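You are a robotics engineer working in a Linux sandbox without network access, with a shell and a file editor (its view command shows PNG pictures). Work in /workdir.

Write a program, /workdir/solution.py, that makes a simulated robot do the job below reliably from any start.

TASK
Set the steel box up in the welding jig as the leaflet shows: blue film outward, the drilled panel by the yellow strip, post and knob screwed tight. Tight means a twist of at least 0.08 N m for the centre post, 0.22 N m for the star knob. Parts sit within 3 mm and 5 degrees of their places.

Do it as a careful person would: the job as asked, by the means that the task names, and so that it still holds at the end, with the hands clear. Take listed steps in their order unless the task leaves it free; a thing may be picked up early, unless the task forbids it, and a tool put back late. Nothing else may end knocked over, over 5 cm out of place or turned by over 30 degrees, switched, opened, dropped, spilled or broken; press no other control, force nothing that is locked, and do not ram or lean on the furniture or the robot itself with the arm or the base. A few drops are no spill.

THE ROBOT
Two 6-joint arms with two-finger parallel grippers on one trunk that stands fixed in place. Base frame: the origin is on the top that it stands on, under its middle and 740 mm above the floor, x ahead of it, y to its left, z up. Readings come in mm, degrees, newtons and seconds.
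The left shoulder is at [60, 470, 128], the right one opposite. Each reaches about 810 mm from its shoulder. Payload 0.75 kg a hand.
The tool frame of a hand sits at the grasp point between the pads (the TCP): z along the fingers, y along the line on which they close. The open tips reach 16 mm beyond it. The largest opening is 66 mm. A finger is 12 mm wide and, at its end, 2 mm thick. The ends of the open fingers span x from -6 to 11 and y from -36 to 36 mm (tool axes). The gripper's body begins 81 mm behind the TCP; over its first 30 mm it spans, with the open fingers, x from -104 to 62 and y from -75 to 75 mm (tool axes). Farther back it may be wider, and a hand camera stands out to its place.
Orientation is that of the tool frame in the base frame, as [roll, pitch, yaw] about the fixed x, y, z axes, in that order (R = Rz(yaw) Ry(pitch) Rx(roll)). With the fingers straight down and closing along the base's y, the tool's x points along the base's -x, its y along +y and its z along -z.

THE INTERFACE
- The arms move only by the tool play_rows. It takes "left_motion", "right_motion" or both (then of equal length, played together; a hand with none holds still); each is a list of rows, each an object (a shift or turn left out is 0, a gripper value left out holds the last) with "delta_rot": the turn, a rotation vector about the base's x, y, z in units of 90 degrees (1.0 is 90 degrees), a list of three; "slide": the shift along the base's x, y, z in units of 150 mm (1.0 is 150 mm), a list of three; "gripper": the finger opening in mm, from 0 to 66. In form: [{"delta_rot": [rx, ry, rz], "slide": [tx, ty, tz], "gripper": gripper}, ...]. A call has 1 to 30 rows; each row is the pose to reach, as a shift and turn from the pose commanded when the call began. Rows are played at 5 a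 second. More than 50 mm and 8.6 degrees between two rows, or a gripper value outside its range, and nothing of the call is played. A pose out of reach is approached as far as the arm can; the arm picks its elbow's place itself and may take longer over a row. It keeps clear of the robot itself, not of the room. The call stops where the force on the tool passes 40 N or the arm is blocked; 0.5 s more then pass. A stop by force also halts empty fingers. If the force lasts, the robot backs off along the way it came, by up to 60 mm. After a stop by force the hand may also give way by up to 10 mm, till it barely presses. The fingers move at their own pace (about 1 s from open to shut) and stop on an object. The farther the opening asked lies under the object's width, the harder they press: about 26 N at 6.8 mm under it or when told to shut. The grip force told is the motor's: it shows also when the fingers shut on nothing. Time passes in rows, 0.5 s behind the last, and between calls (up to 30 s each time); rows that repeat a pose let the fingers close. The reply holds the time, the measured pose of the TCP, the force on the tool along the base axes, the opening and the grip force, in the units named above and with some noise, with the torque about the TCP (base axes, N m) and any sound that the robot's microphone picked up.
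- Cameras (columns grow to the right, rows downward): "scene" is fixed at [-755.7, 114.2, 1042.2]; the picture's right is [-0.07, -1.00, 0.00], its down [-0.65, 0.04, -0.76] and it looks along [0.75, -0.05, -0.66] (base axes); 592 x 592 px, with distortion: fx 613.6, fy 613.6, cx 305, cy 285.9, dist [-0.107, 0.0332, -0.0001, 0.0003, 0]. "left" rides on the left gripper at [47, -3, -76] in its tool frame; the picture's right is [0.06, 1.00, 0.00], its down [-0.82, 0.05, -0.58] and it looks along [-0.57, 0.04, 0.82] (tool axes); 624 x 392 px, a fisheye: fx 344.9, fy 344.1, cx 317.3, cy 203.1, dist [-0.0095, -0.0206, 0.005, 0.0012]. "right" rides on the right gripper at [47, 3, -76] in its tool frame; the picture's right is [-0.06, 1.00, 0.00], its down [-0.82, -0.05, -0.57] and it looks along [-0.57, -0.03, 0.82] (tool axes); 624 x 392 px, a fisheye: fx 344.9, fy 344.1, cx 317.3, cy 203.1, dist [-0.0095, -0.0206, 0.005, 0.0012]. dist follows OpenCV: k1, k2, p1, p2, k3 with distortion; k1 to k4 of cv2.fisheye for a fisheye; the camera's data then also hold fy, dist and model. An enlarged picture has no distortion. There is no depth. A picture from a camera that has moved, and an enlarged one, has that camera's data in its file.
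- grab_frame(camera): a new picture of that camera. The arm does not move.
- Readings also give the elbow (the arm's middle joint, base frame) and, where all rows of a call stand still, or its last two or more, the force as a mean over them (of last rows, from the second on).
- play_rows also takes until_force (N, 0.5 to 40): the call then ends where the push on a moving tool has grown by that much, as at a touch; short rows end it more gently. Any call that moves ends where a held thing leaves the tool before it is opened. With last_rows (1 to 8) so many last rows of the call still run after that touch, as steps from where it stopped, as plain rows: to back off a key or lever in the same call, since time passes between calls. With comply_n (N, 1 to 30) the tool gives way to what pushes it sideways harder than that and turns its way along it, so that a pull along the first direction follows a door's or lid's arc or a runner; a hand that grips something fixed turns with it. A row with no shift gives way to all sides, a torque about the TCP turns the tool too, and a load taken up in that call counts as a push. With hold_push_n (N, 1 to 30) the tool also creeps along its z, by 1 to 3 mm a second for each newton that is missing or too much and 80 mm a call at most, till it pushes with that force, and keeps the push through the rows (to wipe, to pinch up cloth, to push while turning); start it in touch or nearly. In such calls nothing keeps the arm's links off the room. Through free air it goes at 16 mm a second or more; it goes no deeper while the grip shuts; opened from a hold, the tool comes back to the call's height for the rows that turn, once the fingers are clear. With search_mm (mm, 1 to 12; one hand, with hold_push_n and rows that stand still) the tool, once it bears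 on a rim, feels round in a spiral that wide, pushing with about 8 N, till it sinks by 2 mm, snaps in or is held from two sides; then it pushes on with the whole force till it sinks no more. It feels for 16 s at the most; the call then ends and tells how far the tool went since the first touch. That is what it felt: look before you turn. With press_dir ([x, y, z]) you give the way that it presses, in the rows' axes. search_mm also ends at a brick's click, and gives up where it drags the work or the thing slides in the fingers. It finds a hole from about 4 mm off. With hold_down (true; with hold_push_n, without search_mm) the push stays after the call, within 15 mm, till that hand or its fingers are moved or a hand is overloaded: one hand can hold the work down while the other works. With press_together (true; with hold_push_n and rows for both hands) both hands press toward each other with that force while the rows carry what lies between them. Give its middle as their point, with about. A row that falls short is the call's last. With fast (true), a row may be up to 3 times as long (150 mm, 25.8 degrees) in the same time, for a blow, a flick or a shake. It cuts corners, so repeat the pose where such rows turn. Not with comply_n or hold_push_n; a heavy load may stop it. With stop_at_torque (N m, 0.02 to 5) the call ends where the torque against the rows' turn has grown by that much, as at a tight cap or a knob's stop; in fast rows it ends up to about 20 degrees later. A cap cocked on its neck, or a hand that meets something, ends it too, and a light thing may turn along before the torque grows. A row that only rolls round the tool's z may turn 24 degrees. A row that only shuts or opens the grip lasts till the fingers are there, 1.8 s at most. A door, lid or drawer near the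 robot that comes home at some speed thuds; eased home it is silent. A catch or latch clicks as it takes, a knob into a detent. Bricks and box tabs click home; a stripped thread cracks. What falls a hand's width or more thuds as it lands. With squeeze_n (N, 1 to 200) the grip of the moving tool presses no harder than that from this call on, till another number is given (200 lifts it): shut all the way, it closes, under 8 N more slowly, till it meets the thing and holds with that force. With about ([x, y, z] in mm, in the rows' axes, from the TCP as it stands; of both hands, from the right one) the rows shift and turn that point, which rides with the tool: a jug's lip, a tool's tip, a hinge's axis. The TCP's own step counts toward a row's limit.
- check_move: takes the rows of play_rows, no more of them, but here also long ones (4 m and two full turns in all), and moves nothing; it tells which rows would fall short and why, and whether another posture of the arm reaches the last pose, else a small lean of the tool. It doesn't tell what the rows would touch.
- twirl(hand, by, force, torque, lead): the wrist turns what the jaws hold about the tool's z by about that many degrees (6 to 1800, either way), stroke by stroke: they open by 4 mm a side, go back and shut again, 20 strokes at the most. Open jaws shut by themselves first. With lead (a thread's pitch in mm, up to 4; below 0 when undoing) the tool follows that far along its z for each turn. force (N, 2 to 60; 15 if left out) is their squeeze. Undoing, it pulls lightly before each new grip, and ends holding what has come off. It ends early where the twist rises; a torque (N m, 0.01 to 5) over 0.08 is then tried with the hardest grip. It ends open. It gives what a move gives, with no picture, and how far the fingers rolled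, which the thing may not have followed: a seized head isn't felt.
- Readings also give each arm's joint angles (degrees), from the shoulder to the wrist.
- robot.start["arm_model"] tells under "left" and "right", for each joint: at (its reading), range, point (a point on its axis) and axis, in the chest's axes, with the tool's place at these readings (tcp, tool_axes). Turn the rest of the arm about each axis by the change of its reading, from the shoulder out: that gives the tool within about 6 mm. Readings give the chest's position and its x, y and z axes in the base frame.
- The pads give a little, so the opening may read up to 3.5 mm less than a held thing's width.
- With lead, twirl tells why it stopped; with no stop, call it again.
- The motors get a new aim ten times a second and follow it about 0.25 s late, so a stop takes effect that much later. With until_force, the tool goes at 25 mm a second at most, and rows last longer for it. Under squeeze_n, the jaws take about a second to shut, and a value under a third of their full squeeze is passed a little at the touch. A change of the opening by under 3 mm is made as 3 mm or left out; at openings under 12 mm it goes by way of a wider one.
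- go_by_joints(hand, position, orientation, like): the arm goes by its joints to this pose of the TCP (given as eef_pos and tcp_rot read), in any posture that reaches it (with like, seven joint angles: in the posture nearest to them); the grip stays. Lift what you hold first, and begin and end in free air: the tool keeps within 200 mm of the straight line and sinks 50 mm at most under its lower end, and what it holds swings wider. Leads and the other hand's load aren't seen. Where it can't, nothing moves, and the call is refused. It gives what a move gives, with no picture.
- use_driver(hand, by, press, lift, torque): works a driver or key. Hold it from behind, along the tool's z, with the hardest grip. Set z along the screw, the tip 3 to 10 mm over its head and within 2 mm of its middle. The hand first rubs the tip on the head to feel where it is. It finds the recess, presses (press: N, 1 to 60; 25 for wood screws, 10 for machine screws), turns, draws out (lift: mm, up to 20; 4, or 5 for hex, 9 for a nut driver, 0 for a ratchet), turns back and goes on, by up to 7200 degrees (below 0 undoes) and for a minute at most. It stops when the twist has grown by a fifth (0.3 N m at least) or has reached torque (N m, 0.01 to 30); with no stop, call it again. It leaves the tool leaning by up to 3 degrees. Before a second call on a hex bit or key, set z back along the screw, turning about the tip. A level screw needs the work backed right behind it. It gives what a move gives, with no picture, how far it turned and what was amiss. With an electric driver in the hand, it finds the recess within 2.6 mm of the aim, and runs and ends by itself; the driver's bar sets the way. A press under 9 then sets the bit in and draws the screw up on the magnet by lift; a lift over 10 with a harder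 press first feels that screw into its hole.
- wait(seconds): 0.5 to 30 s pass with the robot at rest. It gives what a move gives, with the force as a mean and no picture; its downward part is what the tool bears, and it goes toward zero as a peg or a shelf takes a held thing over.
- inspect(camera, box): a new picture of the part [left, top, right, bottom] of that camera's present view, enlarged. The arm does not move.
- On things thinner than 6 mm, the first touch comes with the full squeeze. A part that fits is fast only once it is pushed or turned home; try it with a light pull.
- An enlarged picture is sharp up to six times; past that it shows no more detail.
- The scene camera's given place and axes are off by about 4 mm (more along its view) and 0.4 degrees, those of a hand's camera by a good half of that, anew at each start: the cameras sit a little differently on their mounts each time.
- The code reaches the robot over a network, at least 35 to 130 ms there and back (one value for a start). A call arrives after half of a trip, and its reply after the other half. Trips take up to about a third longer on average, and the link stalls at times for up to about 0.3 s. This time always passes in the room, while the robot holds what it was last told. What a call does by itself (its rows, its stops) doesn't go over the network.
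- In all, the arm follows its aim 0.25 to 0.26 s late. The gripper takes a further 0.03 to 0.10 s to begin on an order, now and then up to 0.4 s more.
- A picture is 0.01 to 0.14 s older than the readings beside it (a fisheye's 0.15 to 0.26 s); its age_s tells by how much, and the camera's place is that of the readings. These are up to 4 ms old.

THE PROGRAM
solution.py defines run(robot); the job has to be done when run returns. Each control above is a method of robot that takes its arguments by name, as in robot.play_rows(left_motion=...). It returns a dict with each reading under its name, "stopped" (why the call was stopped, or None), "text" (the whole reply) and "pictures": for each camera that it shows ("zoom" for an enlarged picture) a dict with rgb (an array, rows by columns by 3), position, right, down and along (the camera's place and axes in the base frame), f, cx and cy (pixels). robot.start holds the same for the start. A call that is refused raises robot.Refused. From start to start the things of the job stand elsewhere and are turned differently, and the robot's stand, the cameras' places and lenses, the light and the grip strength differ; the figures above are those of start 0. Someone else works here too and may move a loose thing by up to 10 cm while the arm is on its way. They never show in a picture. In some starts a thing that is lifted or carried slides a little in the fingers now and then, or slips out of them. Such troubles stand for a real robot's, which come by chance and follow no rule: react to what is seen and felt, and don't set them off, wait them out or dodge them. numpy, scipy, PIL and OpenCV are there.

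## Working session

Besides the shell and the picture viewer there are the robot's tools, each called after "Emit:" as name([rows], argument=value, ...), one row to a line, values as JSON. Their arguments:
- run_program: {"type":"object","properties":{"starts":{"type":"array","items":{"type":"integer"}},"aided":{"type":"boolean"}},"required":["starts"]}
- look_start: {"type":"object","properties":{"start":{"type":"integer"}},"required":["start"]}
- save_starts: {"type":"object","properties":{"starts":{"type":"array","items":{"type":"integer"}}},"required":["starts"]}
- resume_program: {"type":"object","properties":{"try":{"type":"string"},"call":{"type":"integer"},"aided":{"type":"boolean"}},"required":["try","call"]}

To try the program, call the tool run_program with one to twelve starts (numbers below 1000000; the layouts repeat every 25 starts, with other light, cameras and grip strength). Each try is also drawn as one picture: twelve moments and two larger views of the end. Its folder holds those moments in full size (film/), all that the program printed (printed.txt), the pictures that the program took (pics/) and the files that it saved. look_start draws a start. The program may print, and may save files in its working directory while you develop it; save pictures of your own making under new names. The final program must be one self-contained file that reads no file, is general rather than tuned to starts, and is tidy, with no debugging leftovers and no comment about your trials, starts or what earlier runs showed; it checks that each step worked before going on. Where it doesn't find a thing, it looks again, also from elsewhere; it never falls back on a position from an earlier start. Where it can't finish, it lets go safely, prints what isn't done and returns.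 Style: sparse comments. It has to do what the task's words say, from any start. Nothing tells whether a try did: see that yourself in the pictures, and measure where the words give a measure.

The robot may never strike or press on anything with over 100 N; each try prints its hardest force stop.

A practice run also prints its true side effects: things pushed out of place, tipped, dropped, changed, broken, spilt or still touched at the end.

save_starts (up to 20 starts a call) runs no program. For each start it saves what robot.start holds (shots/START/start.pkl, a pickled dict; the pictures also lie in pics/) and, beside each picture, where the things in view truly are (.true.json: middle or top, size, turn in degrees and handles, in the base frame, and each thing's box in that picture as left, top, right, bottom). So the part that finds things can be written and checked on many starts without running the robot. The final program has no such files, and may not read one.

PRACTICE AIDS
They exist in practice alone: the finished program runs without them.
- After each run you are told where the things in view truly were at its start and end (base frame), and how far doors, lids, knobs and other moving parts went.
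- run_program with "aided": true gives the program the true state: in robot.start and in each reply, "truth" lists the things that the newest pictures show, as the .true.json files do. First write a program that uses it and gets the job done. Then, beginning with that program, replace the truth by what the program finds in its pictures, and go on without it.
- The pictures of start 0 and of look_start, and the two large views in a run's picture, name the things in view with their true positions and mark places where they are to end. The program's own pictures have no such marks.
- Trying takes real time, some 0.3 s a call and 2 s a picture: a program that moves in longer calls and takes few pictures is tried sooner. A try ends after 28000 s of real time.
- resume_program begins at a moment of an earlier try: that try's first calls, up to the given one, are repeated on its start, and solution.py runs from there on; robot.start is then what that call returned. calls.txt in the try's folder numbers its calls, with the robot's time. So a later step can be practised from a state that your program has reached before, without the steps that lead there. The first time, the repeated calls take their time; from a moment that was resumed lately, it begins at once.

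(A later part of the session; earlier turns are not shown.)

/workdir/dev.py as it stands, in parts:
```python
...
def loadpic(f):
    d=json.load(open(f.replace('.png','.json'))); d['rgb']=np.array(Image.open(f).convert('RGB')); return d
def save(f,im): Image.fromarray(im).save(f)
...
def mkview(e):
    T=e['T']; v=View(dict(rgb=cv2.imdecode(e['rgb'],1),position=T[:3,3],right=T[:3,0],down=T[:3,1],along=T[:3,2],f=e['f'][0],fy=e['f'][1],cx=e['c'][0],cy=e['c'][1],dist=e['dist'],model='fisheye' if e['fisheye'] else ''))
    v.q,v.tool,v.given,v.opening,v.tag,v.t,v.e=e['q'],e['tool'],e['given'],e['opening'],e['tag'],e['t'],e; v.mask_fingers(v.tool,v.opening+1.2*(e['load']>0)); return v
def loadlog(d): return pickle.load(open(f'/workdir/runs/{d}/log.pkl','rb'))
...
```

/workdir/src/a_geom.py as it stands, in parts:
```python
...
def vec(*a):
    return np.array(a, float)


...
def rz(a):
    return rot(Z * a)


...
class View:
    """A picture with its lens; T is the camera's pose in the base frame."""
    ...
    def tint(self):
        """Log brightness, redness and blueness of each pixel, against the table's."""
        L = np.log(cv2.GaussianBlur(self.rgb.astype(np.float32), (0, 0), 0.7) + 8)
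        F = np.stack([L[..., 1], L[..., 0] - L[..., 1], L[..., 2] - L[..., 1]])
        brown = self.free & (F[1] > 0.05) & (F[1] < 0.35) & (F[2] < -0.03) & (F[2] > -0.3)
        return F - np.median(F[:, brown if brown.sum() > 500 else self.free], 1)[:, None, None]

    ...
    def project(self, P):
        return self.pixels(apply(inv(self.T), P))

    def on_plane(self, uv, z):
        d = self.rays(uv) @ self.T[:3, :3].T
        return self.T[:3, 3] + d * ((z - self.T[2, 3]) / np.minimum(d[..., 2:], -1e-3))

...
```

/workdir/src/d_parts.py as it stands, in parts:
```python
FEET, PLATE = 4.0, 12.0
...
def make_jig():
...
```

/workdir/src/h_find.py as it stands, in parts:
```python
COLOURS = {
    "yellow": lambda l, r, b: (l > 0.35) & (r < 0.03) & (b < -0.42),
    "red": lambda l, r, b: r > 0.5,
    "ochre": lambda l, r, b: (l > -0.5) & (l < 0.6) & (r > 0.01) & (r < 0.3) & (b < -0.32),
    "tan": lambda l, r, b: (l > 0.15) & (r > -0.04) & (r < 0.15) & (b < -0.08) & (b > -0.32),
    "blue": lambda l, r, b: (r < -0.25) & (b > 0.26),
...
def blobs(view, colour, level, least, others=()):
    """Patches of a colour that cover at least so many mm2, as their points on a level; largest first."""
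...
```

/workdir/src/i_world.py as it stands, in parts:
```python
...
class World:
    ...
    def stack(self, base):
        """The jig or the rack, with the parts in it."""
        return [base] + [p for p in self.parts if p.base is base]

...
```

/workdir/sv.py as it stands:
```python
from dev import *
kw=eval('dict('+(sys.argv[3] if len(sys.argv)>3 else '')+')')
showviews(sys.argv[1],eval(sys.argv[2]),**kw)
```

Emit:
run_program(starts=[88,89,90,91,92,93,94,95,97,98], aided=true)

```text
start 88: the program ran to its end; ended at 1141 s after 727 calls; force stops 0; side effects: none; picture: runs/042_start88/film.png
truly, at the start (base frame, mm): slotted block middle [170.0, 363.0, 14.0], turned 162.0 degrees; drilled side panel middle [437.0, 459.0, 45.0], turned -61.0 degrees; slotted block middle [227.0, -29.0, 14.0], turned -148.0 degrees; short side panel middle [397.0, 436.0, 45.0], turned -61.0 degrees; slotted block middle [402.0, 96.0, 14.0], turned 139.0 degrees; long side panel middle [478.0, 481.0, 45.0], turned -61.0 degrees; slotted block middle [105.0, 16.0, 14.0], turned -142.0 degrees; short side panel middle [357.0, 414.0, 45.0], turned -61.0 degrees; purge ring middle [675.0, 505.0, 7.0], turned -162.0 degrees; top cover middle [164.0, -167.0, 15.0], turned -73.0 degrees; thrust washer middle [518.0, 213.0, 5.0], turned -8.0 degrees; centre post middle [623.0, 441.0, 70.0], turned -117.0 degrees; star knob middle [643.0, 270.0, 12.0], turned 120.0 degrees; panel rack middle [417.0, 447.0, 14.0], turned -151.0 degrees; peg board middle [589.0, 374.0, 12.0], turned -117.0 degrees
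truly, at the end (base frame, mm): slotted block middle [324.0, 171.0, 30.0], turned 44.0 degrees; drilled side panel middle [243.0, 252.0, 56.0], turned -135.0 degrees; slotted block middle [235.0, 260.0, 30.0], turned -135.0 degrees; short side panel middle [333.0, 269.0, 56.0], turned 135.0 degrees; slotted block middle [217.0, 154.0, 30.0], turned -45.0 degrees; long side panel middle [315.0, 179.0, 56.0], turned 43.0 degrees; slotted block middle [341.0, 277.0, 30.0], turned 135.0 degrees; short side panel middle [225.0, 162.0, 56.0], turned -46.0 degrees; top cover middle [278.0, 214.0, 98.0], turned -135.0 degrees; thrust washer middle [279.0, 215.0, 118.0], turned -160.0 degrees; centre post middle [279.0, 216.0, 75.0], turned -50.0 degrees; star knob middle [279.0, 216.0, 135.0], turned -144.0 degrees; leaflet middle [492.0, -34.0, 133.0], turned -135.0 degrees; panel rack middle [417.0, 447.0, 14.0], turned -151.0 degrees; peg board middle [588.0, 374.0, 12.0], turned -117.0 degrees
270 v23 TIGHT centre post 0.16
1137 v103 TIGHT star knob 0.33
1137 v103 DONE
real 913 s, sim 1141 s, cpu 127 s, peak 332 MB

start 89: the program ran to its end; ended at 1231 s after 810 calls; force stops 0; side effects: none; picture: runs/042_start89/film.png
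truly, at the start (base frame, mm): slotted block middle [92.0, 177.0, 14.0], turned 32.0 degrees; drilled side panel middle [556.0, 481.0, 45.0], turned -48.0 degrees; slotted block middle [224.0, 49.0, 14.0], turned -84.0 degrees; short side panel middle [522.0, 451.0, 45.0], turned -48.0 degrees; slotted block middle [382.0, 70.0, 14.0], turned 18.0 degrees; long side panel middle [590.0, 512.0, 45.0], turned -48.0 degrees; slotted block middle [104.0, 86.0, 14.0], turned 16.0 degrees; short side panel middle [488.0, 420.0, 45.0], turned -48.0 degrees; purge ring middle [518.0, 297.0, 7.0], turned 7.0 degrees; top cover middle [238.0, -186.0, 15.0], turned -31.0 degrees; thrust washer middle [391.0, 501.0, 5.0], turned -149.0 degrees; centre post middle [721.0, 456.0, 70.0], turned -107.0 degrees; star knob middle [756.0, 289.0, 12.0], turned 72.0 degrees; panel rack middle [539.0, 466.0, 14.0], turned -138.0 degrees
truly, at the end (base frame, mm): slotted block middle [253.0, 189.0, 30.0], turned -45.0 degrees; drilled side panel middle [279.0, 288.0, 56.0], turned -135.0 degrees; slotted block middle [271.0, 296.0, 30.0], turned -135.0 degrees; short side panel middle [368.0, 305.0, 56.0], turned 135.0 degrees; slotted block middle [359.0, 207.0, 30.0], turned 46.0 degrees; long side panel middle [351.0, 215.0, 56.0], turned 46.0 degrees; slotted block middle [377.0, 312.0, 30.0], turned 136.0 degrees; short side panel middle [261.0, 198.0, 56.0], turned -45.0 degrees; top cover middle [314.0, 251.0, 98.0], turned 44.0 degrees; thrust washer middle [314.0, 252.0, 118.0], turned 106.0 degrees; centre post middle [315.0, 251.0, 75.0], turned 118.0 degrees; star knob middle [315.0, 251.0, 135.0], turned -51.0 degrees; leaflet middle [564.0, 25.0, 133.0], turned -134.0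 degrees; panel rack middle [539.0, 466.0, 14.0], turned -138.0 degrees
265 v23 TIGHT centre post 0.23
713 v85 TROUBLE the cover does not come free
1227 v109 TIGHT star knob 0.36
1227 v109 DONE
real 1000 s, sim 1230 s, cpu 155 s, peak 330 MB

start 90: the program ran to its end; ended at 1178 s after 756 calls; force stops 0; side effects: none; picture: runs/042_start90/film.png
truly, at the start (base frame, mm): slotted block middle [47.0, 140.0, 14.0], turned 110.0 degrees; drilled side panel middle [503.0, 448.0, 45.0], turned -30.0 degrees; slotted block middle [80.0, 251.0, 14.0], turned 75.0 degrees; short side panel middle [480.0, 409.0, 45.0], turned -30.0 degrees; slotted block middle [413.0, 126.0, 14.0], turned -41.0 degrees; long side panel middle [526.0, 488.0, 45.0], turned -30.0 degrees; slotted block middle [325.0, 14.0, 14.0], turned -179.0 degrees; short side panel middle [457.0, 369.0, 45.0], turned -30.0 degrees; purge ring middle [743.0, 483.0, 7.0], turned 102.0 degrees; top cover middle [218.0, -127.0, 15.0], turned -88.0 degrees; thrust washer middle [529.0, 285.0, 5.0], turned 143.0 degrees; centre post middle [735.0, 419.0, 70.0], turned -151.0 degrees; star knob middle [558.0, 230.0, 12.0], turned -78.0 degrees; leaflet middle [552.0, 7.0, 133.0], turned -135.0 degrees; panel rack middle [492.0, 429.0, 14.0], turned -120.0 degrees
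truly, at the end (base frame, mm): slotted block middle [359.0, 207.0, 30.0], turned 46.0 degrees; drilled side panel middle [279.0, 288.0, 56.0], turned -136.0 degrees; slotted block middle [376.0, 313.0, 30.0], turned 135.0 degrees; short side panel middle [261.0, 198.0, 56.0], turned -45.0 degrees; slotted block middle [271.0, 296.0, 30.0], turned -135.0 degrees; slotted block middle [253.0, 189.0, 30.0], turned -45.0 degrees; short side panel middle [369.0, 305.0, 56.0], turned 135.0 degrees; purge ring middle [314.0, 252.0, 23.0], turned -77.0 degrees; top cover middle [315.0, 252.0, 98.0], turned 45.0 degrees; thrust washer middle [316.0, 251.0, 118.0], turned -113.0 degrees; centre post middle [315.0, 251.0, 75.0], turned 75.0 degrees; star knob middle [315.0, 251.0, 135.0], turned 107.0 degrees; panel rack middle [491.0, 428.0, 14.0], turned -120.0 degrees; leaflet middle [552.0, 7.0, 133.0], turned -135.0 degrees
295 v25 TIGHT centre post 0.19
1174 v103 TIGHT star knob 0.38
1174 v103 DONE
real 952 s, sim 1178 s, cpu 133 s, peak 332 MB

start 91: the program ran to its end; ended at 20 s after 18 calls; force stops 0; side effects: none; picture: runs/042_start91/film.png
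truly, at the start (base frame, mm): slotted block middle [36.0, 238.0, 14.0], turned -102.0 degrees; drilled side panel middle [475.0, 572.0, 45.0], turned -37.0 degrees; slotted block middle [396.0, 188.0, 14.0], turned 123.0 degrees; short side panel middle [447.0, 535.0, 45.0], turned -37.0 degrees; slotted block middle [241.0, 81.0, 14.0], turned 0.0 degrees; long side panel middle [502.0, 608.0, 45.0], turned -37.0 degrees; slotted block middle [113.0, 161.0, 14.0], turned 100.0 degrees; short side panel middle [420.0, 498.0, 45.0], turned -37.0 degrees; purge ring middle [513.0, 271.0, 13.0], turned 127.0 degrees; top cover middle [166.0, -172.0, 15.0], turned -67.0 degrees; thrust washer middle [727.0, 433.0, 5.0], turned -26.0 degrees; centre post middle [602.0, 445.0, 70.0], turned -126.0 degrees; star knob middle [459.0, 313.0, 15.0], turned 23.0 degrees; panel rack middle [461.0, 553.0, 14.0], turned -127.0 degrees; peg board middle [558.0, 384.0, 12.0], turned -126.0 degrees
truly, at the end (base frame, mm): slotted block middle [36.0, 238.0, 14.0], turned -102.0 degrees; drilled side panel middle [475.0, 572.0, 45.0], turned -37.0 degrees; slotted block middle [396.0, 188.0, 14.0], turned 123.0 degrees; short side panel middle [447.0, 535.0, 45.0], turned -37.0 degrees; slotted block middle [241.0, 81.0, 14.0], turned 0.0 degrees; long side panel middle [502.0, 608.0, 45.0], turned -37.0 degrees; slotted block middle [113.0, 161.0, 14.0], turned 100.0 degrees; short side panel middle [420.0, 498.0, 45.0], turned -37.0 degrees; purge ring middle [513.0, 271.0, 13.0], turned 127.0 degrees; top cover middle [166.0, -172.0, 15.0], turned -67.0 degrees; star knob middle [459.0, 313.0, 15.0], turned 23.0 degrees; leaflet middle [495.0, 44.0, 133.0], turned -137.0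 degrees
Not finished: the hand's camera does not show the jig and the fingers well enough
real 15 s, sim 20 s, cpu 2 s, peak 194 MB

start 92: the program ran to its end; ended at 1388 s after 680 calls; force stops 0; side effects: none; picture: runs/042_start92/film.png
truly, at the start (base frame, mm): slotted block middle [95.0, 178.0, 14.0], turned -44.0 degrees; drilled side panel middle [477.0, 472.0, 45.0], turned -31.0 degrees; slotted block middle [251.0, 17.0, 14.0], turned -115.0 degrees; short side panel middle [453.0, 433.0, 45.0], turned -31.0 degrees; slotted block middle [202.0, 78.0, 14.0], turned -41.0 degrees; long side panel middle [500.0, 512.0, 45.0], turned -31.0 degrees; slotted block middle [115.0, 14.0, 14.0], turned -58.0 degrees; short side panel middle [429.0, 393.0, 45.0], turned -31.0 degrees; purge ring middle [663.0, 273.0, 7.0], turned -152.0 degrees; top cover middle [278.0, -169.0, 15.0], turned -25.0 degrees; thrust washer middle [780.0, 228.0, 5.0], turned 59.0 degrees; centre post middle [656.0, 429.0, 70.0], turned -127.0 degrees; star knob middle [516.0, 247.0, 12.0], turned 86.0 degrees; panel rack middle [465.0, 453.0, 14.0], turned -121.0 degrees
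truly, at the end (base frame, mm): drilled side panel middle [279.0, 287.0, 56.0], turned -135.0 degrees; slotted block middle [270.0, 295.0, 30.0], turned -135.0 degrees; short side panel middle [261.0, 197.0, 56.0], turned -45.0 degrees; slotted block middle [377.0, 313.0, 30.0], turned 135.0 degrees; short side panel middle [369.0, 305.0, 56.0], turned 135.0 degrees; purge ring middle [315.0, 251.0, 23.0], turned 133.0 degrees; top cover middle [316.0, 252.0, 98.0], turned -134.0 degrees; thrust washer middle [789.0, 221.0, 5.0], turned 39.0 degrees; centre post middle [315.0, 251.0, 74.0], turned 98.0 degrees; star knob middle [516.0, 247.0, 12.0], turned 86.0 degrees; peg board middle [610.0, 370.0, 12.0], turned -127.0 degrees; panel rack middle [465.0, 452.0, 14.0], turned -121.0 degrees; leaflet middle [517.0, 50.0, 133.0], turned -135.0 degrees
271 v23 TIGHT centre post 0.21
703 v80 TROUBLE the short panel does not come free
867 v100 TROUBLE the washer was missed
902 v101 TROUBLE the washer cannot be taken where it lies
948 v104 TROUBLE the washer cannot be taken where it lies
992 v107 TROUBLE the washer cannot be taken where it lies
1035 v110 TROUBLE the washer cannot be taken where it lies
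1079 v113 TROUBLE the washer cannot be taken where it lies
1123 v116 TROUBLE the washer cannot be taken where it lies
1167 v119 TROUBLE the washer cannot be taken where it lies
1210 v122 TROUBLE the washer cannot be taken where it lies
1254 v125 TROUBLE the washer cannot be taken where it lies
1298 v128 TROUBLE the washer cannot be taken where it lies
1341 v131 TROUBLE the washer cannot be taken where it lies
Not finished: the washer cannot be brought to its place
real 2775 s, sim 1388 s, cpu 1926 s, peak 329 MB

start 93: the program ran to its end; ended at 1187 s after 786 calls; force stops 0; side effects: none; picture: runs/042_start93/film.png
truly, at the start (base frame, mm): slotted block middle [271.0, 27.0, 14.0], turned -57.0 degrees; drilled side panel middle [491.0, 461.0, 45.0], turned -57.0 degrees; slotted block middle [111.0, 313.0, 14.0], turned -59.0 degrees; short side panel middle [453.0, 436.0, 45.0], turned -57.0 degrees; slotted block middle [192.0, 84.0, 14.0], turned 73.0 degrees; long side panel middle [530.0, 486.0, 45.0], turned -57.0 degrees; slotted block middle [137.0, 156.0, 14.0], turned -151.0 degrees; short side panel middle [414.0, 411.0, 45.0], turned -57.0 degrees; purge ring middle [671.0, 315.0, 19.0], turned 51.0 degrees; top cover middle [198.0, -181.0, 15.0], turned -105.0 degrees; thrust washer middle [637.0, 517.0, 5.0], turned -125.0 degrees; centre post middle [724.0, 435.0, 70.0], turned -108.0 degrees; star knob middle [549.0, 299.0, 12.0], turned -19.0 degrees; panel rack middle [472.0, 449.0, 14.0], turned -147.0 degrees
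truly, at the end (base frame, mm): slotted block middle [271.0, 295.0, 30.0], turned -136.0 degrees; drilled side panel middle [279.0, 287.0, 56.0], turned -136.0 degrees; slotted block middle [359.0, 207.0, 30.0], turned 45.0 degrees; short side panel middle [261.0, 198.0, 56.0], turned -45.0 degrees; slotted block middle [252.0, 189.0, 30.0], turned -45.0 degrees; long side panel middle [351.0, 214.0, 56.0], turned 44.0 degrees; short side panel middle [369.0, 304.0, 56.0], turned 134.0 degrees; top cover middle [316.0, 251.0, 98.0], turned -135.0 degrees; thrust washer middle [316.0, 251.0, 118.0], turned -159.0 degrees; centre post middle [315.0, 251.0, 75.0], turned 118.0 degrees; star knob middle [315.0, 251.0, 135.0], turned 113.0 degrees; panel rack middle [471.0, 448.0, 14.0], turned -147.0 degrees; leaflet middle [535.0, 9.0, 133.0], turned -131.0 degrees
260 v25 TIGHT centre post 0.23
1183 v109 TIGHT star knob 0.38
1183 v109 DONE
real 989 s, sim 1187 s, cpu 152 s, peak 333 MB

start 94: the program ran to its end; ended at 1087 s after 729 calls; force stops 0; side effects: none; picture: runs/042_start94/film.png
truly, at the start (base frame, mm): slotted block middle [31.0, 265.0, 14.0], turned -152.0 degrees; drilled side panel middle [499.0, 518.0, 45.0], turned -29.0 degrees; slotted block middle [273.0, 1.0, 14.0], turned -95.0 degrees; short side panel middle [477.0, 478.0, 45.0], turned -29.0 degrees; slotted block middle [383.0, 93.0, 14.0], turned 16.0 degrees; long side panel middle [522.0, 558.0, 45.0], turned -29.0 degrees; slotted block middle [76.0, 187.0, 14.0], turned 132.0 degrees; short side panel middle [454.0, 438.0, 45.0], turned -29.0 degrees; purge ring middle [506.0, 303.0, 7.0], turned -171.0 degrees; top cover middle [161.0, -81.0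, 15.0], turned -37.0 degrees; thrust washer middle [706.0, 336.0, 5.0], turned 157.0 degrees; centre post middle [660.0, 475.0, 70.0], turned -127.0 degrees; star knob middle [658.0, 262.0, 12.0], turned -128.0 degrees; leaflet middle [530.0, 26.0, 133.0], turned -135.0 degrees; panel rack middle [488.0, 498.0, 14.0], turned -119.0 degrees; peg board middle [614.0, 415.0, 12.0], turned -127.0 degrees
truly, at the end (base frame, mm): slotted block middle [377.0, 313.0, 30.0], turned 135.0 degrees; drilled side panel middle [279.0, 287.0, 56.0], turned -136.0 degrees; slotted block middle [271.0, 295.0, 30.0], turned -136.0 degrees; short side panel middle [369.0, 304.0, 56.0], turned 135.0 degrees; slotted block middle [253.0, 189.0, 30.0], turned -45.0 degrees; slotted block middle [359.0, 207.0, 30.0], turned 46.0 degrees; short side panel middle [261.0, 197.0, 56.0], turned -46.0 degrees; top cover middle [315.0, 250.0, 98.0], turned 45.0 degrees; thrust washer middle [315.0, 251.0, 118.0], turned 46.0 degrees; centre post middle [315.0, 251.0, 75.0], turned 97.0 degrees; star knob middle [315.0, 251.0, 135.0], turned 65.0 degrees; leaflet middle [530.0, 26.0, 133.0], turned -135.0 degrees; panel rack middle [488.0, 498.0, 14.0], turned -119.0 degrees; peg board middle [614.0, 415.0, 12.0], turned -128.0 degrees
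247 v23 TIGHT centre post 0.15
1083 v103 TIGHT star knob 0.33
1083 v103 DONE
real 881 s, sim 1087 s, cpu 121 s, peak 332 MB

start 95: the program ran to its end; ended at 1200 s after 778 calls; force stops 0; side effects: none; picture: runs/042_start95/film.png
truly, at the start (base frame, mm): slotted block middle [160.0, 353.0, 14.0], turned 174.0 degrees; drilled side panel middle [458.0, 530.0, 45.0], turned -32.0 degrees; slotted block middle [54.0, 107.0, 14.0], turned 119.0 degrees; short side panel middle [434.0, 491.0, 45.0], turned -32.0 degrees; slotted block middle [108.0, 187.0, 14.0], turned -20.0 degrees; long side panel middle [483.0, 569.0, 45.0], turned -32.0 degrees; slotted block middle [174.0, 10.0, 14.0], turned -138.0 degrees; short side panel middle [410.0, 452.0, 45.0], turned -32.0 degrees; purge ring middle [436.0, 159.0, 7.0], turned -3.0 degrees; top cover middle [243.0, -92.0, 15.0], turned 134.0 degrees; thrust washer middle [675.0, 437.0, 17.0], turned 13.0 degrees; centre post middle [669.0, 486.0, 70.0], turned -115.0 degrees; star knob middle [655.0, 270.0, 12.0], turned 85.0 degrees; panel rack middle [446.0, 511.0, 14.0], turned -122.0 degrees
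truly, at the end (base frame, mm): slotted block middle [359.0, 207.0, 30.0], turned 46.0 degrees; drilled side panel middle [278.0, 288.0, 56.0], turned -135.0 degrees; slotted block middle [252.0, 189.0, 30.0], turned -45.0 degrees; long side panel middle [350.0, 215.0, 56.0], turned 45.0 degrees; slotted block middle [270.0, 296.0, 30.0], turned -135.0 degrees; short side panel middle [261.0, 197.0, 56.0], turned -45.0 degrees; top cover middle [315.0, 251.0, 98.0], turned -135.0 degrees; thrust washer middle [314.0, 251.0, 118.0], turned -122.0 degrees; centre post middle [315.0, 251.0, 75.0], turned 111.0 degrees; star knob middle [315.0, 251.0, 135.0], turned -174.0 degrees; leaflet middle [544.0, 22.0, 133.0], turned -135.0 degrees; panel rack middle [446.0, 511.0, 14.0], turned -122.0 degrees; peg board middle [636.0, 418.0, 12.0], turned -115.0 degrees
284 v23 TIGHT centre post 0.19
651 v73 TROUBLE the short panel does not go home
1196 v110 TIGHT star knob 0.37
1196 v110 DONE
real 989 s, sim 1200 s, cpu 155 s, peak 332 MB

start 97: the program ran to its end; ended at 1316 s after 851 calls; force stops 0; side effects: none; picture: runs/042_start97/film.png
truly, at the start (base frame, mm): slotted block middle [329.0, -18.0, 14.0], turned 132.0 degrees; drilled side panel middle [458.0, 575.0, 45.0], turned -32.0 degrees; slotted block middle [116.0, 154.0, 14.0], turned -162.0 degrees; short side panel middle [433.0, 536.0, 45.0], turned -32.0 degrees; slotted block middle [463.0, 158.0, 14.0], turned -47.0 degrees; long side panel middle [482.0, 614.0, 45.0], turned -32.0 degrees; slotted block middle [121.0, 29.0, 14.0], turned -157.0 degrees; short side panel middle [409.0, 497.0, 45.0], turned -32.0 degrees; purge ring middle [776.0, 381.0, 7.0],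 turned -50.0 degrees; top cover middle [197.0, -112.0, 15.0], turned 50.0 degrees; thrust washer middle [753.0, 586.0, 5.0], turned -3.0 degrees; centre post middle [625.0, 477.0, 70.0], turned -113.0 degrees; star knob middle [651.0, 322.0, 12.0], turned -177.0 degrees; panel rack middle [446.0, 556.0, 14.0], turned -122.0 degrees; peg board middle [596.0, 408.0, 12.0], turned -113.0 degrees
truly, at the end (base frame, mm): slotted block middle [288.0, 225.0, 30.0], turned -45.0 degrees; drilled side panel middle [314.0, 323.0, 56.0], turned -135.0 degrees; slotted block middle [306.0, 331.0, 30.0], turned -135.0 degrees; short side panel middle [296.0, 233.0, 56.0], turned -45.0 degrees; slotted block middle [395.0, 242.0, 30.0], turned 45.0 degrees; long side panel middle [386.0, 250.0, 56.0], turned 45.0 degrees; short side panel middle [404.0, 340.0, 56.0], turned 135.0 degrees; top cover middle [350.0, 287.0, 98.0], turned 45.0 degrees; thrust washer middle [350.0, 287.0, 118.0], turned -65.0 degrees; centre post middle [350.0, 286.0, 75.0], turned 112.0 degrees; star knob middle [350.0, 286.0, 135.0], turned 13.0 degrees; leaflet middle [600.0, 72.0, 133.0], turned -133.0 degrees; peg board middle [596.0, 408.0, 12.0], turned -113.0 degrees; panel rack middle [445.0, 555.0, 14.0], turned -122.0 degrees
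280 v24 TIGHT centre post 0.17
1312 v111 TIGHT star knob 0.36
1312 v111 DONE
real 1054 s, sim 1316 s, cpu 174 s, peak 339 MB

start 98: the program ran to its end; ended at 1363 s after 897 calls; force stops 0; side effects: none; picture: runs/042_start98/film.png
truly, at the start (base frame, mm): slotted block middle [112.0, 258.0, 14.0], turned -35.0 degrees; drilled side panel middle [454.0, 570.0, 45.0], turned -41.0 degrees; slotted block middle [225.0, 380.0, 14.0], turned -104.0 degrees; short side panel middle [424.0, 536.0, 45.0], turned -41.0 degrees; slotted block middle [227.0, 69.0, 14.0], turned 99.0 degrees; long side panel middle [484.0, 605.0, 45.0], turned -41.0 degrees; slotted block middle [411.0, 126.0, 14.0], turned 42.0 degrees; short side panel middle [394.0, 501.0, 45.0], turned -41.0 degrees; purge ring middle [745.0, 332.0, 7.0], turned -158.0 degrees; top cover middle [83.0, -123.0, 15.0], turned -124.0 degrees; thrust washer middle [529.0, 485.0, 14.0], turned 160.0 degrees; centre post middle [613.0, 518.0, 70.0], turned -135.0 degrees; star knob middle [471.0, 378.0, 18.0], turned -31.0 degrees; panel rack middle [439.0, 553.0, 14.0], turned -131.0 degrees; peg board middle [560.0, 465.0, 12.0], turned -135.0 degrees
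truly, at the end (base frame, mm): slotted block middle [253.0, 189.0, 30.0], turned -45.0 degrees; drilled side panel middle [279.0, 287.0, 56.0], turned -135.0 degrees; slotted block middle [270.0, 295.0, 30.0], turned -135.0 degrees; short side panel middle [261.0, 197.0, 56.0], turned -46.0 degrees; long side panel middle [351.0, 214.0, 56.0], turned 45.0 degrees; slotted block middle [359.0, 207.0, 30.0], turned 45.0 degrees; short side panel middle [368.0, 304.0, 56.0], turned 135.0 degrees; top cover middle [315.0, 251.0, 98.0], turned -135.0 degrees; thrust washer middle [315.0, 251.0, 118.0], turned -33.0 degrees; centre post middle [315.0, 251.0, 75.0], turned 94.0 degrees; star knob middle [315.0, 251.0, 135.0], turned -49.0 degrees; leaflet middle [573.0, 36.0, 133.0], turned -137.0 degrees; panel rack middle [439.0, 553.0, 14.0], turned -131.0 degrees; peg board middle [561.0, 465.0, 12.0], turned -135.0 degrees
278 v23 TIGHT centre post 0.13
1359 v114 TIGHT star knob 0.37
1359 v114 DONE
real 1034 s, sim 1363 s, cpu 143 s, peak 331 MB
```

```bash
cd /workdir; cat runs/042_start91/say.txt | cut -c1-300; grep -B16 -A8 "washer was missed" runs/042_start92/say.txt | cut -c1-200; python3 sv.py 042_start91 "[0,1,2,3]" "size=620,cols=2"
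```

```text
2 v0 go 1
10 v2 learn 0.09 52
10 v2 go 1
14 v3 learn 0.04 17
14 v3 go 1
17 v4 learn 0.09 49
   HELD top cover [316.0 252.0 98.0] y-134 t0
808 v97 anchor 0.56 93 [0.1 0.3 -0.2 -0.0 0.1 0.1]
808 v97 in hand cover 0.90 198 [0.1 0.0 0.1 -0.1 0.1 -0.1]
808 v97 landed -0.20 [0.3 0.2 -0.3 -0.3 0.1 0.5]
   TRUTH top cover [316.0 252.0 98.0] y-134 t0
814 v98 anchor 0.82 194 [-0.0 0.9 -0.3 -0.1 -0.0 -0.0]
814 v99 afar 0.86 1213 [3.8 0.7 -3.9 0.1 -0.0 -0.0]
814 v99 check cover 0.76 650 [-1.3 -0.0 -0.1 -0.3 0.1 0.3] loose 0.75 654 [-1.4 -0.0 -0.1 -0.4 0.1 0.2]
814 v99 MOUNTED cover
814 v99 plan washer(773,227,4.4 t0 y0) cost 10.7 width 30 opening 46 lean 57 BOLD 0.9 [-12.7 77.8 24.9 -46.8 30.9 59.9]
814 v99 go 2
850 v100 review washer(773,227,4.4 t0 y0) 0.85 134 [-1.4 1.4 -0.3 -0.2 -0.3 0.0]
857 v100 creep 1.90 6.81 [1.3 -1.5 -0.6 1.3 1.0 1.2]
858 v100 creep -1.68 -4.74 [1.2 3.2 -5.7 -1.2 3.0 -3.1]
864 v100 at grip [-0.2 -0.8 -1.7 -0.2 0.2 0.1]
865 v100 gripped 0.00 [-0.5 -1.8 -0.9 -0.2 -0.1 -0.3]
867 v100 TROUBLE the washer was missed
867 v100 recover 46.20 False
870 v100 plan washer(772,228,4.1 t1 y-40) cost 11.8 width 30 opening 46 lean 58 BOLD 0.9 [-12.6 77.0 26.9 -49.0 30.0 62.3]
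870 v100 go 2
   TRUTH thrust washer [789.0 221.0 5.0] y39 t0
902 v101 review washer(772,228,4.1 t1 y-40) 0.85 134 [13.4 0.6 0.0 -0.1 0.3 40.0]
902 v101 TROUBLE the washer cannot be taken where it lies
902 v101 recover 46.20 False
936 v101 go 1
```

View /tmp/a.png

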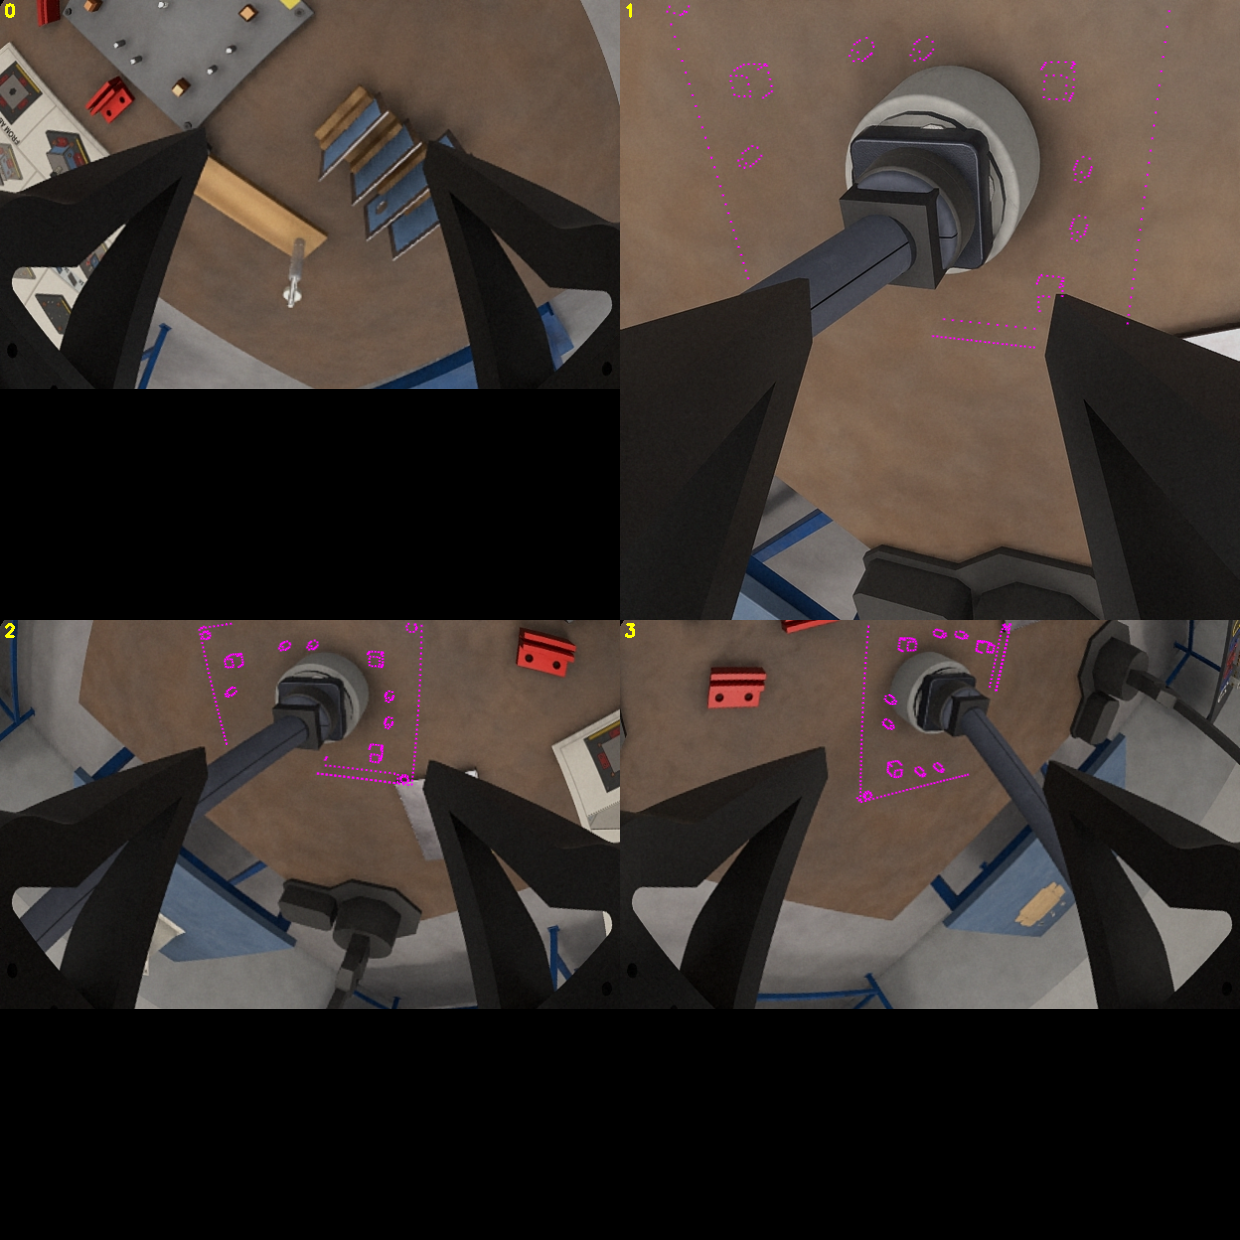

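```bash
cd /workdir; ls runs/042_start91/pics | head; cat > t72.py <<'E'
from dev import *
f=[x for x in sorted(glob.glob('runs/042_start91/pics/*scene.png'))]; print(f)
v=View(loadpic(f[-1])); l,r,b=v.tint
m=COLOURS['yellow'](l,r,b); print(m.sum(), [(round(a),P.mean(0)) for a,P in blobs(v,'yellow',FEET+PLATE,50)])
jig=make_jig(); c=v.project(vec(315,322,16)+rz(45)@vec(0,0,0)); print(c)
im=v.rgb.copy(); im2=im.copy(); im2[m]=(255,0,255); save('/tmp/a.png',np.hstack([im,im2]))
for p in (vec(315-68,322+68,16),vec(315-68+30,322+68+30,16),vec(315-68-30,322+68-30,16)):
    u=v.project(p).astype(int); print(u, v.tint[:,u[1],u[0]], v.rgb[u[1],u[0]])
E
python3 t72.py
```

```text
000_left.json
000_left.png
000_right.json
000_right.png
000_scene.json
000_scene.png
003_scene.json
003_scene.png
004_left.json
004_left.png
['runs/042_start91/pics/000_scene.png', 'runs/042_start91/pics/003_scene.png']
100 []
[275.81 295.13]
[250 304] [ 0.52  0.06 -0.6 ] [218 192  97]
[244 297] [ 0.53  0.04 -0.57] [215 192 100]
[256 311] [ 0.47  0.07 -0.67] [211 183  86]
```

View /tmp/a.png

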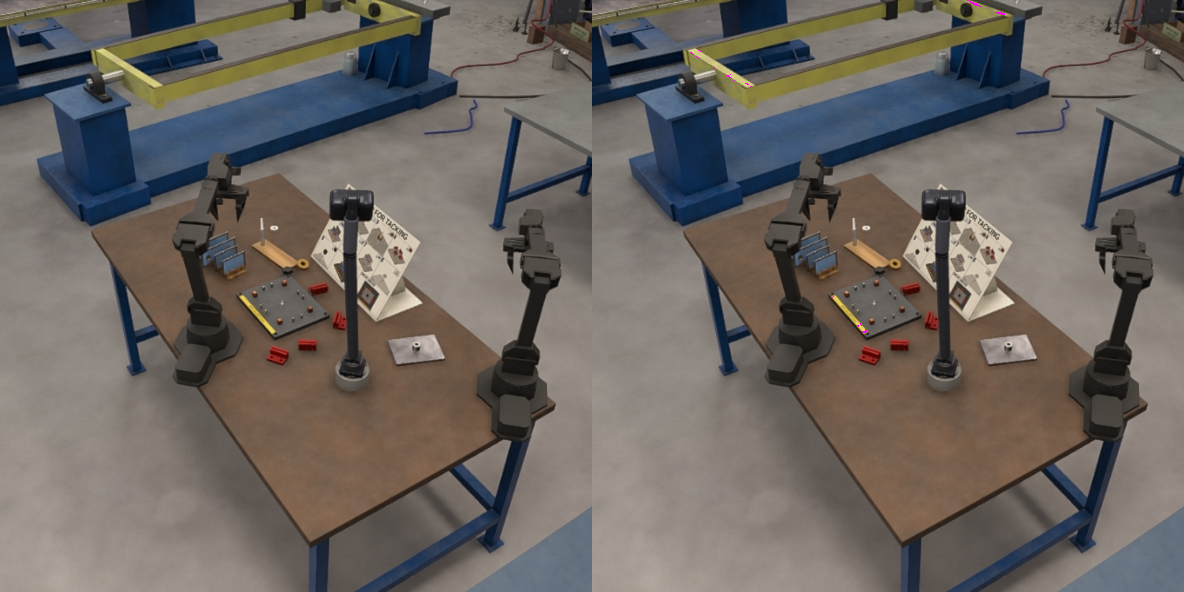

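```bash
cd /workdir; cat > t73.py <<'E'
from dev import *
seen={}
for d in sorted(glob.glob('runs/0[34]*_start*')):
    if os.path.exists(d+'/log.pkl'): seen[int(d.split('start')[1])]=d
def feats(v):
    L = np.log(cv2.GaussianBlur(v.rgb.astype(np.float32), (0, 0), 0.7) + 8)
    return np.stack([L[..., 1], L[..., 0] - L[..., 1], L[..., 2] - L[..., 1]])
def refs(v):
    F=feats(v); brown = v.free & (F[1] > 0.05) & (F[1] < 0.35) & (F[2] < -0.03) & (F[2] > -0.3)
    uv=np.argwhere(v.free[::4,::4])*4; P=v.on_plane(uv[:,::-1],0)
    ok=(P[:,0]>0)&(P[:,0]<750)&(P[:,1]>-250)&(P[:,1]<600)
    return np.median(F[:,brown],1), np.median(F[:,uv[ok,0],uv[ok,1]],1)
for s,d in sorted(seen.items()):
    try: L=loadlog(d.split('/')[1])
    except Exception as e: continue
    v=View(loadpic(d+'/pics/000_scene.png')); a,b=refs(v)
    es=[e for e in L['log'] if e['kind']=='view' and e['tool'] is not None and e['fisheye']][:17]
    if len(es)<10: print(s,a,b); continue
    R=np.array([refs(mkview(e)) for e in es[8:17:2]])
    print(s,'scene',a,b,'hand',np.median(R[:,0],0),'spread',np.ptp(R[:,0],axis=0),'geo',np.median(R[:,1],0))
E
python3 t73.py 2>&1 | cut -c1-170
```

```text
0 scene [ 4.91  0.11 -0.1 ] [ 4.87  0.09 -0.08] hand [ 4.77  0.14 -0.11] spread [0.11 0.01 0.01] geo [ 4.78  0.12 -0.09]
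4 scene [ 4.77  0.09 -0.08] [ 4.7   0.07 -0.05] hand [ 4.81  0.08 -0.06] spread [0.11 0.   0.  ] geo [ 4.82  0.06 -0.04]
6 scene [ 4.78  0.13 -0.1 ] [ 4.71  0.07 -0.05] hand [ 4.75  0.13 -0.1 ] spread [0.13 0.01 0.01] geo [ 4.81  0.1  -0.06]
7 scene [ 4.73  0.13 -0.1 ] [ 4.7   0.11 -0.08] hand [ 4.54  0.14 -0.12] spread [0.1  0.   0.01] geo [ 4.57  0.11 -0.08]
8 scene [ 4.58  0.16 -0.12] [ 4.53  0.14 -0.1 ] hand [ 4.55  0.15 -0.09] spread [0.1  0.01 0.01] geo [ 4.57  0.14 -0.07]
10 scene [ 4.66  0.15 -0.12] [ 4.61  0.09 -0.07] hand [ 4.66  0.18 -0.15] spread [0.13 0.03 0.03] geo [ 4.66  0.16 -0.13]
12 scene [ 4.62  0.16 -0.14] [ 4.58  0.12 -0.1 ] hand [ 4.54  0.15 -0.14] spread [0.11 0.   0.01] geo [ 4.56  0.13 -0.12]
13 scene [ 4.75  0.18 -0.15] [ 4.69  0.17 -0.14] hand [ 4.73  0.12 -0.09] spread [0.24 0.01 0.01] geo [ 4.76  0.11 -0.07]
14 scene [ 4.64  0.16 -0.12] [ 4.62  0.13 -0.08] hand [ 4.92  0.19 -0.14] spread [0.24 0.02 0.02] geo [ 4.92  0.18 -0.12]
15 scene [ 4.76  0.17 -0.16] [ 4.69  0.15 -0.13] hand [ 4.93  0.19 -0.19] spread [0.11 0.01 0.01] geo [ 4.98  0.17 -0.18]
16 scene [ 4.56  0.17 -0.14] [ 4.53  0.15 -0.12] hand [ 4.56  0.18 -0.13] spread [0.35 0.02 0.02] geo [ 4.63  0.16 -0.12]
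17 scene [ 4.77  0.17 -0.13] [ 4.68  0.15 -0.11] hand [ 4.81  0.13 -0.12] spread [0.24 0.01 0.01] geo [ 4.94  0.1  -0.07]
18 scene [ 4.58  0.16 -0.13] [ 4.59  0.13 -0.1 ] hand [ 4.59  0.14 -0.11] spread [0.08 0.   0.  ] geo [ 4.63  0.12 -0.08]
19 scene [ 4.55  0.15 -0.12] [ 4.51  0.13 -0.1 ] hand [ 4.74  0.15 -0.11] spread [0.11 0.01 0.01] geo [ 4.76  0.13 -0.08]
20 scene [ 4.68  0.17 -0.13] [ 4.64  0.14 -0.09] hand [ 4.75  0.12 -0.11] spread [0.14 0.   0.  ] geo [ 4.76  0.1  -0.08]
21 scene [ 4.62  0.15 -0.12] [ 4.56  0.13 -0.1 ] hand [ 4.61  0.15 -0.1 ] spread [0.04 0.   0.  ] geo [ 4.65  0.13 -0.07]
22 scene [ 4.63  0.11 -0.1 ] [ 4.6   0.09 -0.07] hand [ 4.59  0.11 -0.07] spread [0.11 0.01 0.01] geo [ 4.62  0.1  -0.05]
23 scene [ 4.69  0.12 -0.13] [ 4.67  0.11 -0.11] hand [ 4.6   0.12 -0.09] spread [0.16 0.01 0.01] geo [ 4.65  0.11 -0.07]
24 scene [ 4.72  0.18 -0.09] [ 4.72  0.16 -0.07] hand [ 4.65  0.17 -0.11] spread [0.06 0.01 0.01] geo [ 4.7   0.15 -0.08]
25 scene [ 4.88  0.1  -0.05] [ 4.82  0.08 -0.03] hand [ 4.83  0.15 -0.08] spread [0.08 0.01 0.01] geo [ 4.88  0.13 -0.05]
26 scene [ 4.65  0.08 -0.08] [ 4.63  0.02 -0.03] hand [ 4.65  0.12 -0.12] spread [0.11 0.   0.01] geo [ 4.69  0.11 -0.09]
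27 scene [ 4.61  0.09 -0.07] [ 4.57  0.07 -0.05] hand [ 4.57  0.14 -0.12] spread [0.1  0.01 0.01] geo [ 4.59  0.12 -0.11]
28 scene [ 4.64  0.12 -0.1 ] [ 4.59  0.11 -0.09] hand [ 4.66  0.17 -0.16] spread [0.08 0.01 0.01] geo [ 4.71  0.16 -0.14]
29 scene [ 4.65  0.17 -0.13] [ 4.64  0.15 -0.11] hand [ 4.68  0.21 -0.15] spread [0.08 0.02 0.02] geo [ 4.7   0.2  -0.14]
30 scene [ 4.54  0.15 -0.11] [ 4.52  0.13 -0.08] hand [ 4.56  0.1  -0.08] spread [0.14 0.   0.01] geo [ 4.6   0.08 -0.06]
31 scene [ 4.64  0.16 -0.14] [ 4.62  0.09 -0.08] hand [ 4.64  0.15 -0.14] spread [0.18 0.01 0.01] geo [ 4.69  0.13 -0.11]
32 scene [ 4.62  0.13 -0.08] [ 4.58  0.09 -0.04] hand [ 4.6   0.13 -0.1 ] spread [0.07 0.   0.  ] geo [ 4.63  0.1  -0.06]
33 scene [ 4.86  0.09 -0.09] [ 4.83  0.08 -0.07] hand [ 4.68  0.17 -0.12] spread [0.1  0.01 0.01] geo [ 4.76  0.15 -0.1 ]
34 scene [ 4.54  0.16 -0.11] [ 4.48  0.14 -0.09] hand [ 4.46  0.18 -0.11] spread [0.18 0.02 0.02] geo [ 4.45  0.16 -0.09]
35 scene [ 4.84  0.15 -0.14] [ 4.76  0.12 -0.11] hand [ 4.74  0.16 -0.15] spread [0.09 0.   0.  ] geo [ 4.72  0.14 -0.12]
36 scene [ 4.64  0.13 -0.15] [ 4.57  0.11 -0.12] hand [ 4.62  0.21 -0.17] spread [0.17 0.07 0.05] geo [ 4.63  0.21 -0.17]
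37 scene [ 4.67  0.18 -0.17] [ 4.66  0.16 -0.14] hand [ 4.63  0.22 -0.15] spread [0.1  0.03 0.03] geo [ 4.63  0.21 -0.14]
38 scene [ 4.86  0.11 -0.11] [ 4.82  0.08 -0.08] hand [ 4.76  0.12 -0.09] spread [0.13 0.01 0.01] geo [ 4.81  0.1  -0.07]
39 scene [ 4.84  0.18 -0.19] [ 4.8   0.17 -0.17] hand [ 4.8   0.17 -0.17] spread [0.12 0.   0.  ] geo [ 4.85  0.15 -0.15]
40 scene [ 4.85  0.14 -0.09] [ 4.84  0.13 -0.07] hand [ 4.89  0.15 -0.12] spread [0.1  0.01 0.  ] geo [ 4.92  0.13 -0.09]
41 scene [ 4.85  0.17 -0.15] [ 4.76  0.14 -0.11] hand [ 4.82  0.16 -0.14] spread [0.22 0.01 0.02] geo [ 4.84  0.15 -0.12]
42 scene [ 4.76  0.09 -0.08] [ 4.7   0.04 -0.04] hand [ 4.77  0.11 -0.11] spread [0.29 0.01 0.02] geo [ 4.85  0.08 -0.06]
43 scene [ 4.93  0.17 -0.12] [ 4.92  0.16 -0.1 ] hand [ 4.96  0.15 -0.12] spread [0.2  0.01 0.01] geo [ 4.97  0.13 -0.09]
44 scene [ 4.63  0.15 -0.12] [ 4.6   0.13 -0.1 ] hand [ 4.65  0.14 -0.14] spread [0.15 0.   0.  ] geo [ 4.67  0.11 -0.11]
49 scene [ 4.75  0.16 -0.17] [ 4.71  0.12 -0.12] hand [ 4.68  0.15 -0.14] spread [0.11 0.01 0.01] geo [ 4.74  0.12 -0.11]
50 scene [ 4.8   0.16 -0.12] [ 4.76  0.14 -0.09] hand [ 4.68  0.13 -0.09] spread [0.12 0.   0.  ] geo [ 4.69  0.11 -0.06]
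51 scene [ 4.71  0.17 -0.16] [ 4.63  0.17 -0.15] hand [ 4.71  0.17 -0.16] spread [0.12 0.01 0.01] geo [ 4.69  0.15 -0.13]
55 scene [ 4.49  0.17 -0.15] [ 4.51  0.16 -0.13] hand [ 4.53  0.17 -0.12] spread [0.16 0.01 0.01] geo [ 4.55  0.15 -0.11]
56 scene [ 4.85  0.07 -0.08] [ 4.78  0.2  -0.18] hand [ 4.9   0.17 -0.19] spread [0.11 0.01 0.01] geo [ 4.92  0.15 -0.16]
76 scene [ 4.7   0.14 -0.15] [ 4.68  0.12 -0.12] hand [ 4.65  0.18 -0.14] spread [0.11 0.02 0.02] geo [ 4.68  0.17 -0.12]
77 scene [ 4.6   0.19 -0.13] [ 4.6   0.17 -0.11] hand [ 4.76  0.18 -0.12] spread [0.15 0.   0.01] geo [ 4.78  0.16 -0.1 ]
78 scene [ 4.76  0.11 -0.1 ] [ 4.73  0.1  -0.08] hand [ 4.71  0.19 -0.14] spread [0.14 0.02 0.02] geo [ 4.71  0.19 -0.12]
79 scene [ 4.76  0.16 -0.15] [ 4.72  0.14 -0.13] hand [ 4.9   0.17 -0.14] spread [0.1  0.01 0.01] geo [ 4.92  0.15 -0.12]
80 scene [ 4.73  0.18 -0.12] [ 4.72  0.16 -0.1 ] hand [ 4.53  0.16 -0.09] spread [0.13 0.   0.  ] geo [ 4.56  0.14 -0.07]
82 scene [ 4.83  0.16 -0.13] [ 4.78  0.14 -0.1 ] hand [ 4.83  0.16 -0.12] spread [0.16 0.01 0.01] geo [ 4.91  0.13 -0.07]
83 scene [ 4.65  0.18 -0.17] [ 4.6   0.18 -0.17] hand [ 4.71  0.16 -0.18] spread [0.16 0.01 0.01] geo [ 4.76  0.15 -0.16]
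84 scene [ 4.86  0.12 -0.1 ] [ 4.8   0.1  -0.08] hand [ 4.79  0.13 -0.12] spread [0.16 0.01 0.  ] geo [ 4.84  0.11 -0.1 ]
85 scene [ 4.82  0.07 -0.17] [ 4.88  0.   -0.  ] hand [ 4.83  0.12 -0.07] spread [0.08 0.01 0.01] geo [ 4.89  0.09 -0.03]
86 scene [ 4.65  0.2  -0.16] [ 4.57  0.19 -0.14] hand [ 4.61  0.11 -0.11] spread [0.11 0.   0.01] geo [ 4.64  0.09 -0.09]
87 scene [ 4.67  0.19 -0.15] [ 4.65  0.18 -0.14] hand [ 4.59  0.19 -0.16] spread [0.13 0.02 0.02] geo [ 4.62  0.18 -0.15]
88 scene [ 4.57  0.16 -0.14] [ 4.55  0.14 -0.12] hand [ 4.79  0.14 -0.12] spread [0.26 0.01 0.01] geo [ 4.86  0.12 -0.1 ]
89 scene [ 4.76  0.1  -0.15] [ 4.73  0.09 -0.13] hand [ 4.93  0.18 -0.18] spread [0.13 0.01 0.01] geo [ 4.94  0.17 -0.16]
90 scene [ 4.7   0.17 -0.15] [ 4.66  0.15 -0.13] hand [ 4.64  0.12 -0.1 ] spread [0.07 0.   0.  ] geo [ 4.67  0.1  -0.07]
91 [ 4.71  0.07 -0.06] [ 4.55  0.15 -0.14]
92 scene [ 4.82  0.14 -0.07] [ 4.8   0.12 -0.04] hand [ 4.86  0.11 -0.06] spread [0.12 0.01 0.01] geo [ 4.9   0.07 -0.02]
93 scene [ 4.73  0.09 -0.06] [ 4.68  0.05 -0.01] hand [ 4.76  0.11 -0.07] spread [0.18 0.   0.01] geo [ 4.76  0.08 -0.04]
94 scene [ 4.68  0.17 -0.13] [ 4.64  0.15 -0.11] hand [ 4.66  0.18 -0.13] spread [0.09 0.02 0.02] geo [ 4.69  0.16 -0.1 ]
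95 scene [ 4.69  0.14 -0.14] [ 4.64  0.11 -0.1 ] hand [ 4.62  0.13 -0.11] spread [0.2  0.   0.01] geo [ 4.63  0.11 -0.09]
97 scene [ 4.71  0.12 -0.09] [ 4.67  0.11 -0.07] hand [ 4.71  0.15 -0.11] spread [0.07 0.01 0.01] geo [ 4.75  0.14 -0.09]
98 scene [ 4.73  0.1  -0.11] [ 4.69  0.08 -0.08] hand [ 4.52  0.13 -0.09] spread [0.13 0.   0.01] geo [ 4.57  0.12 -0.07]
```

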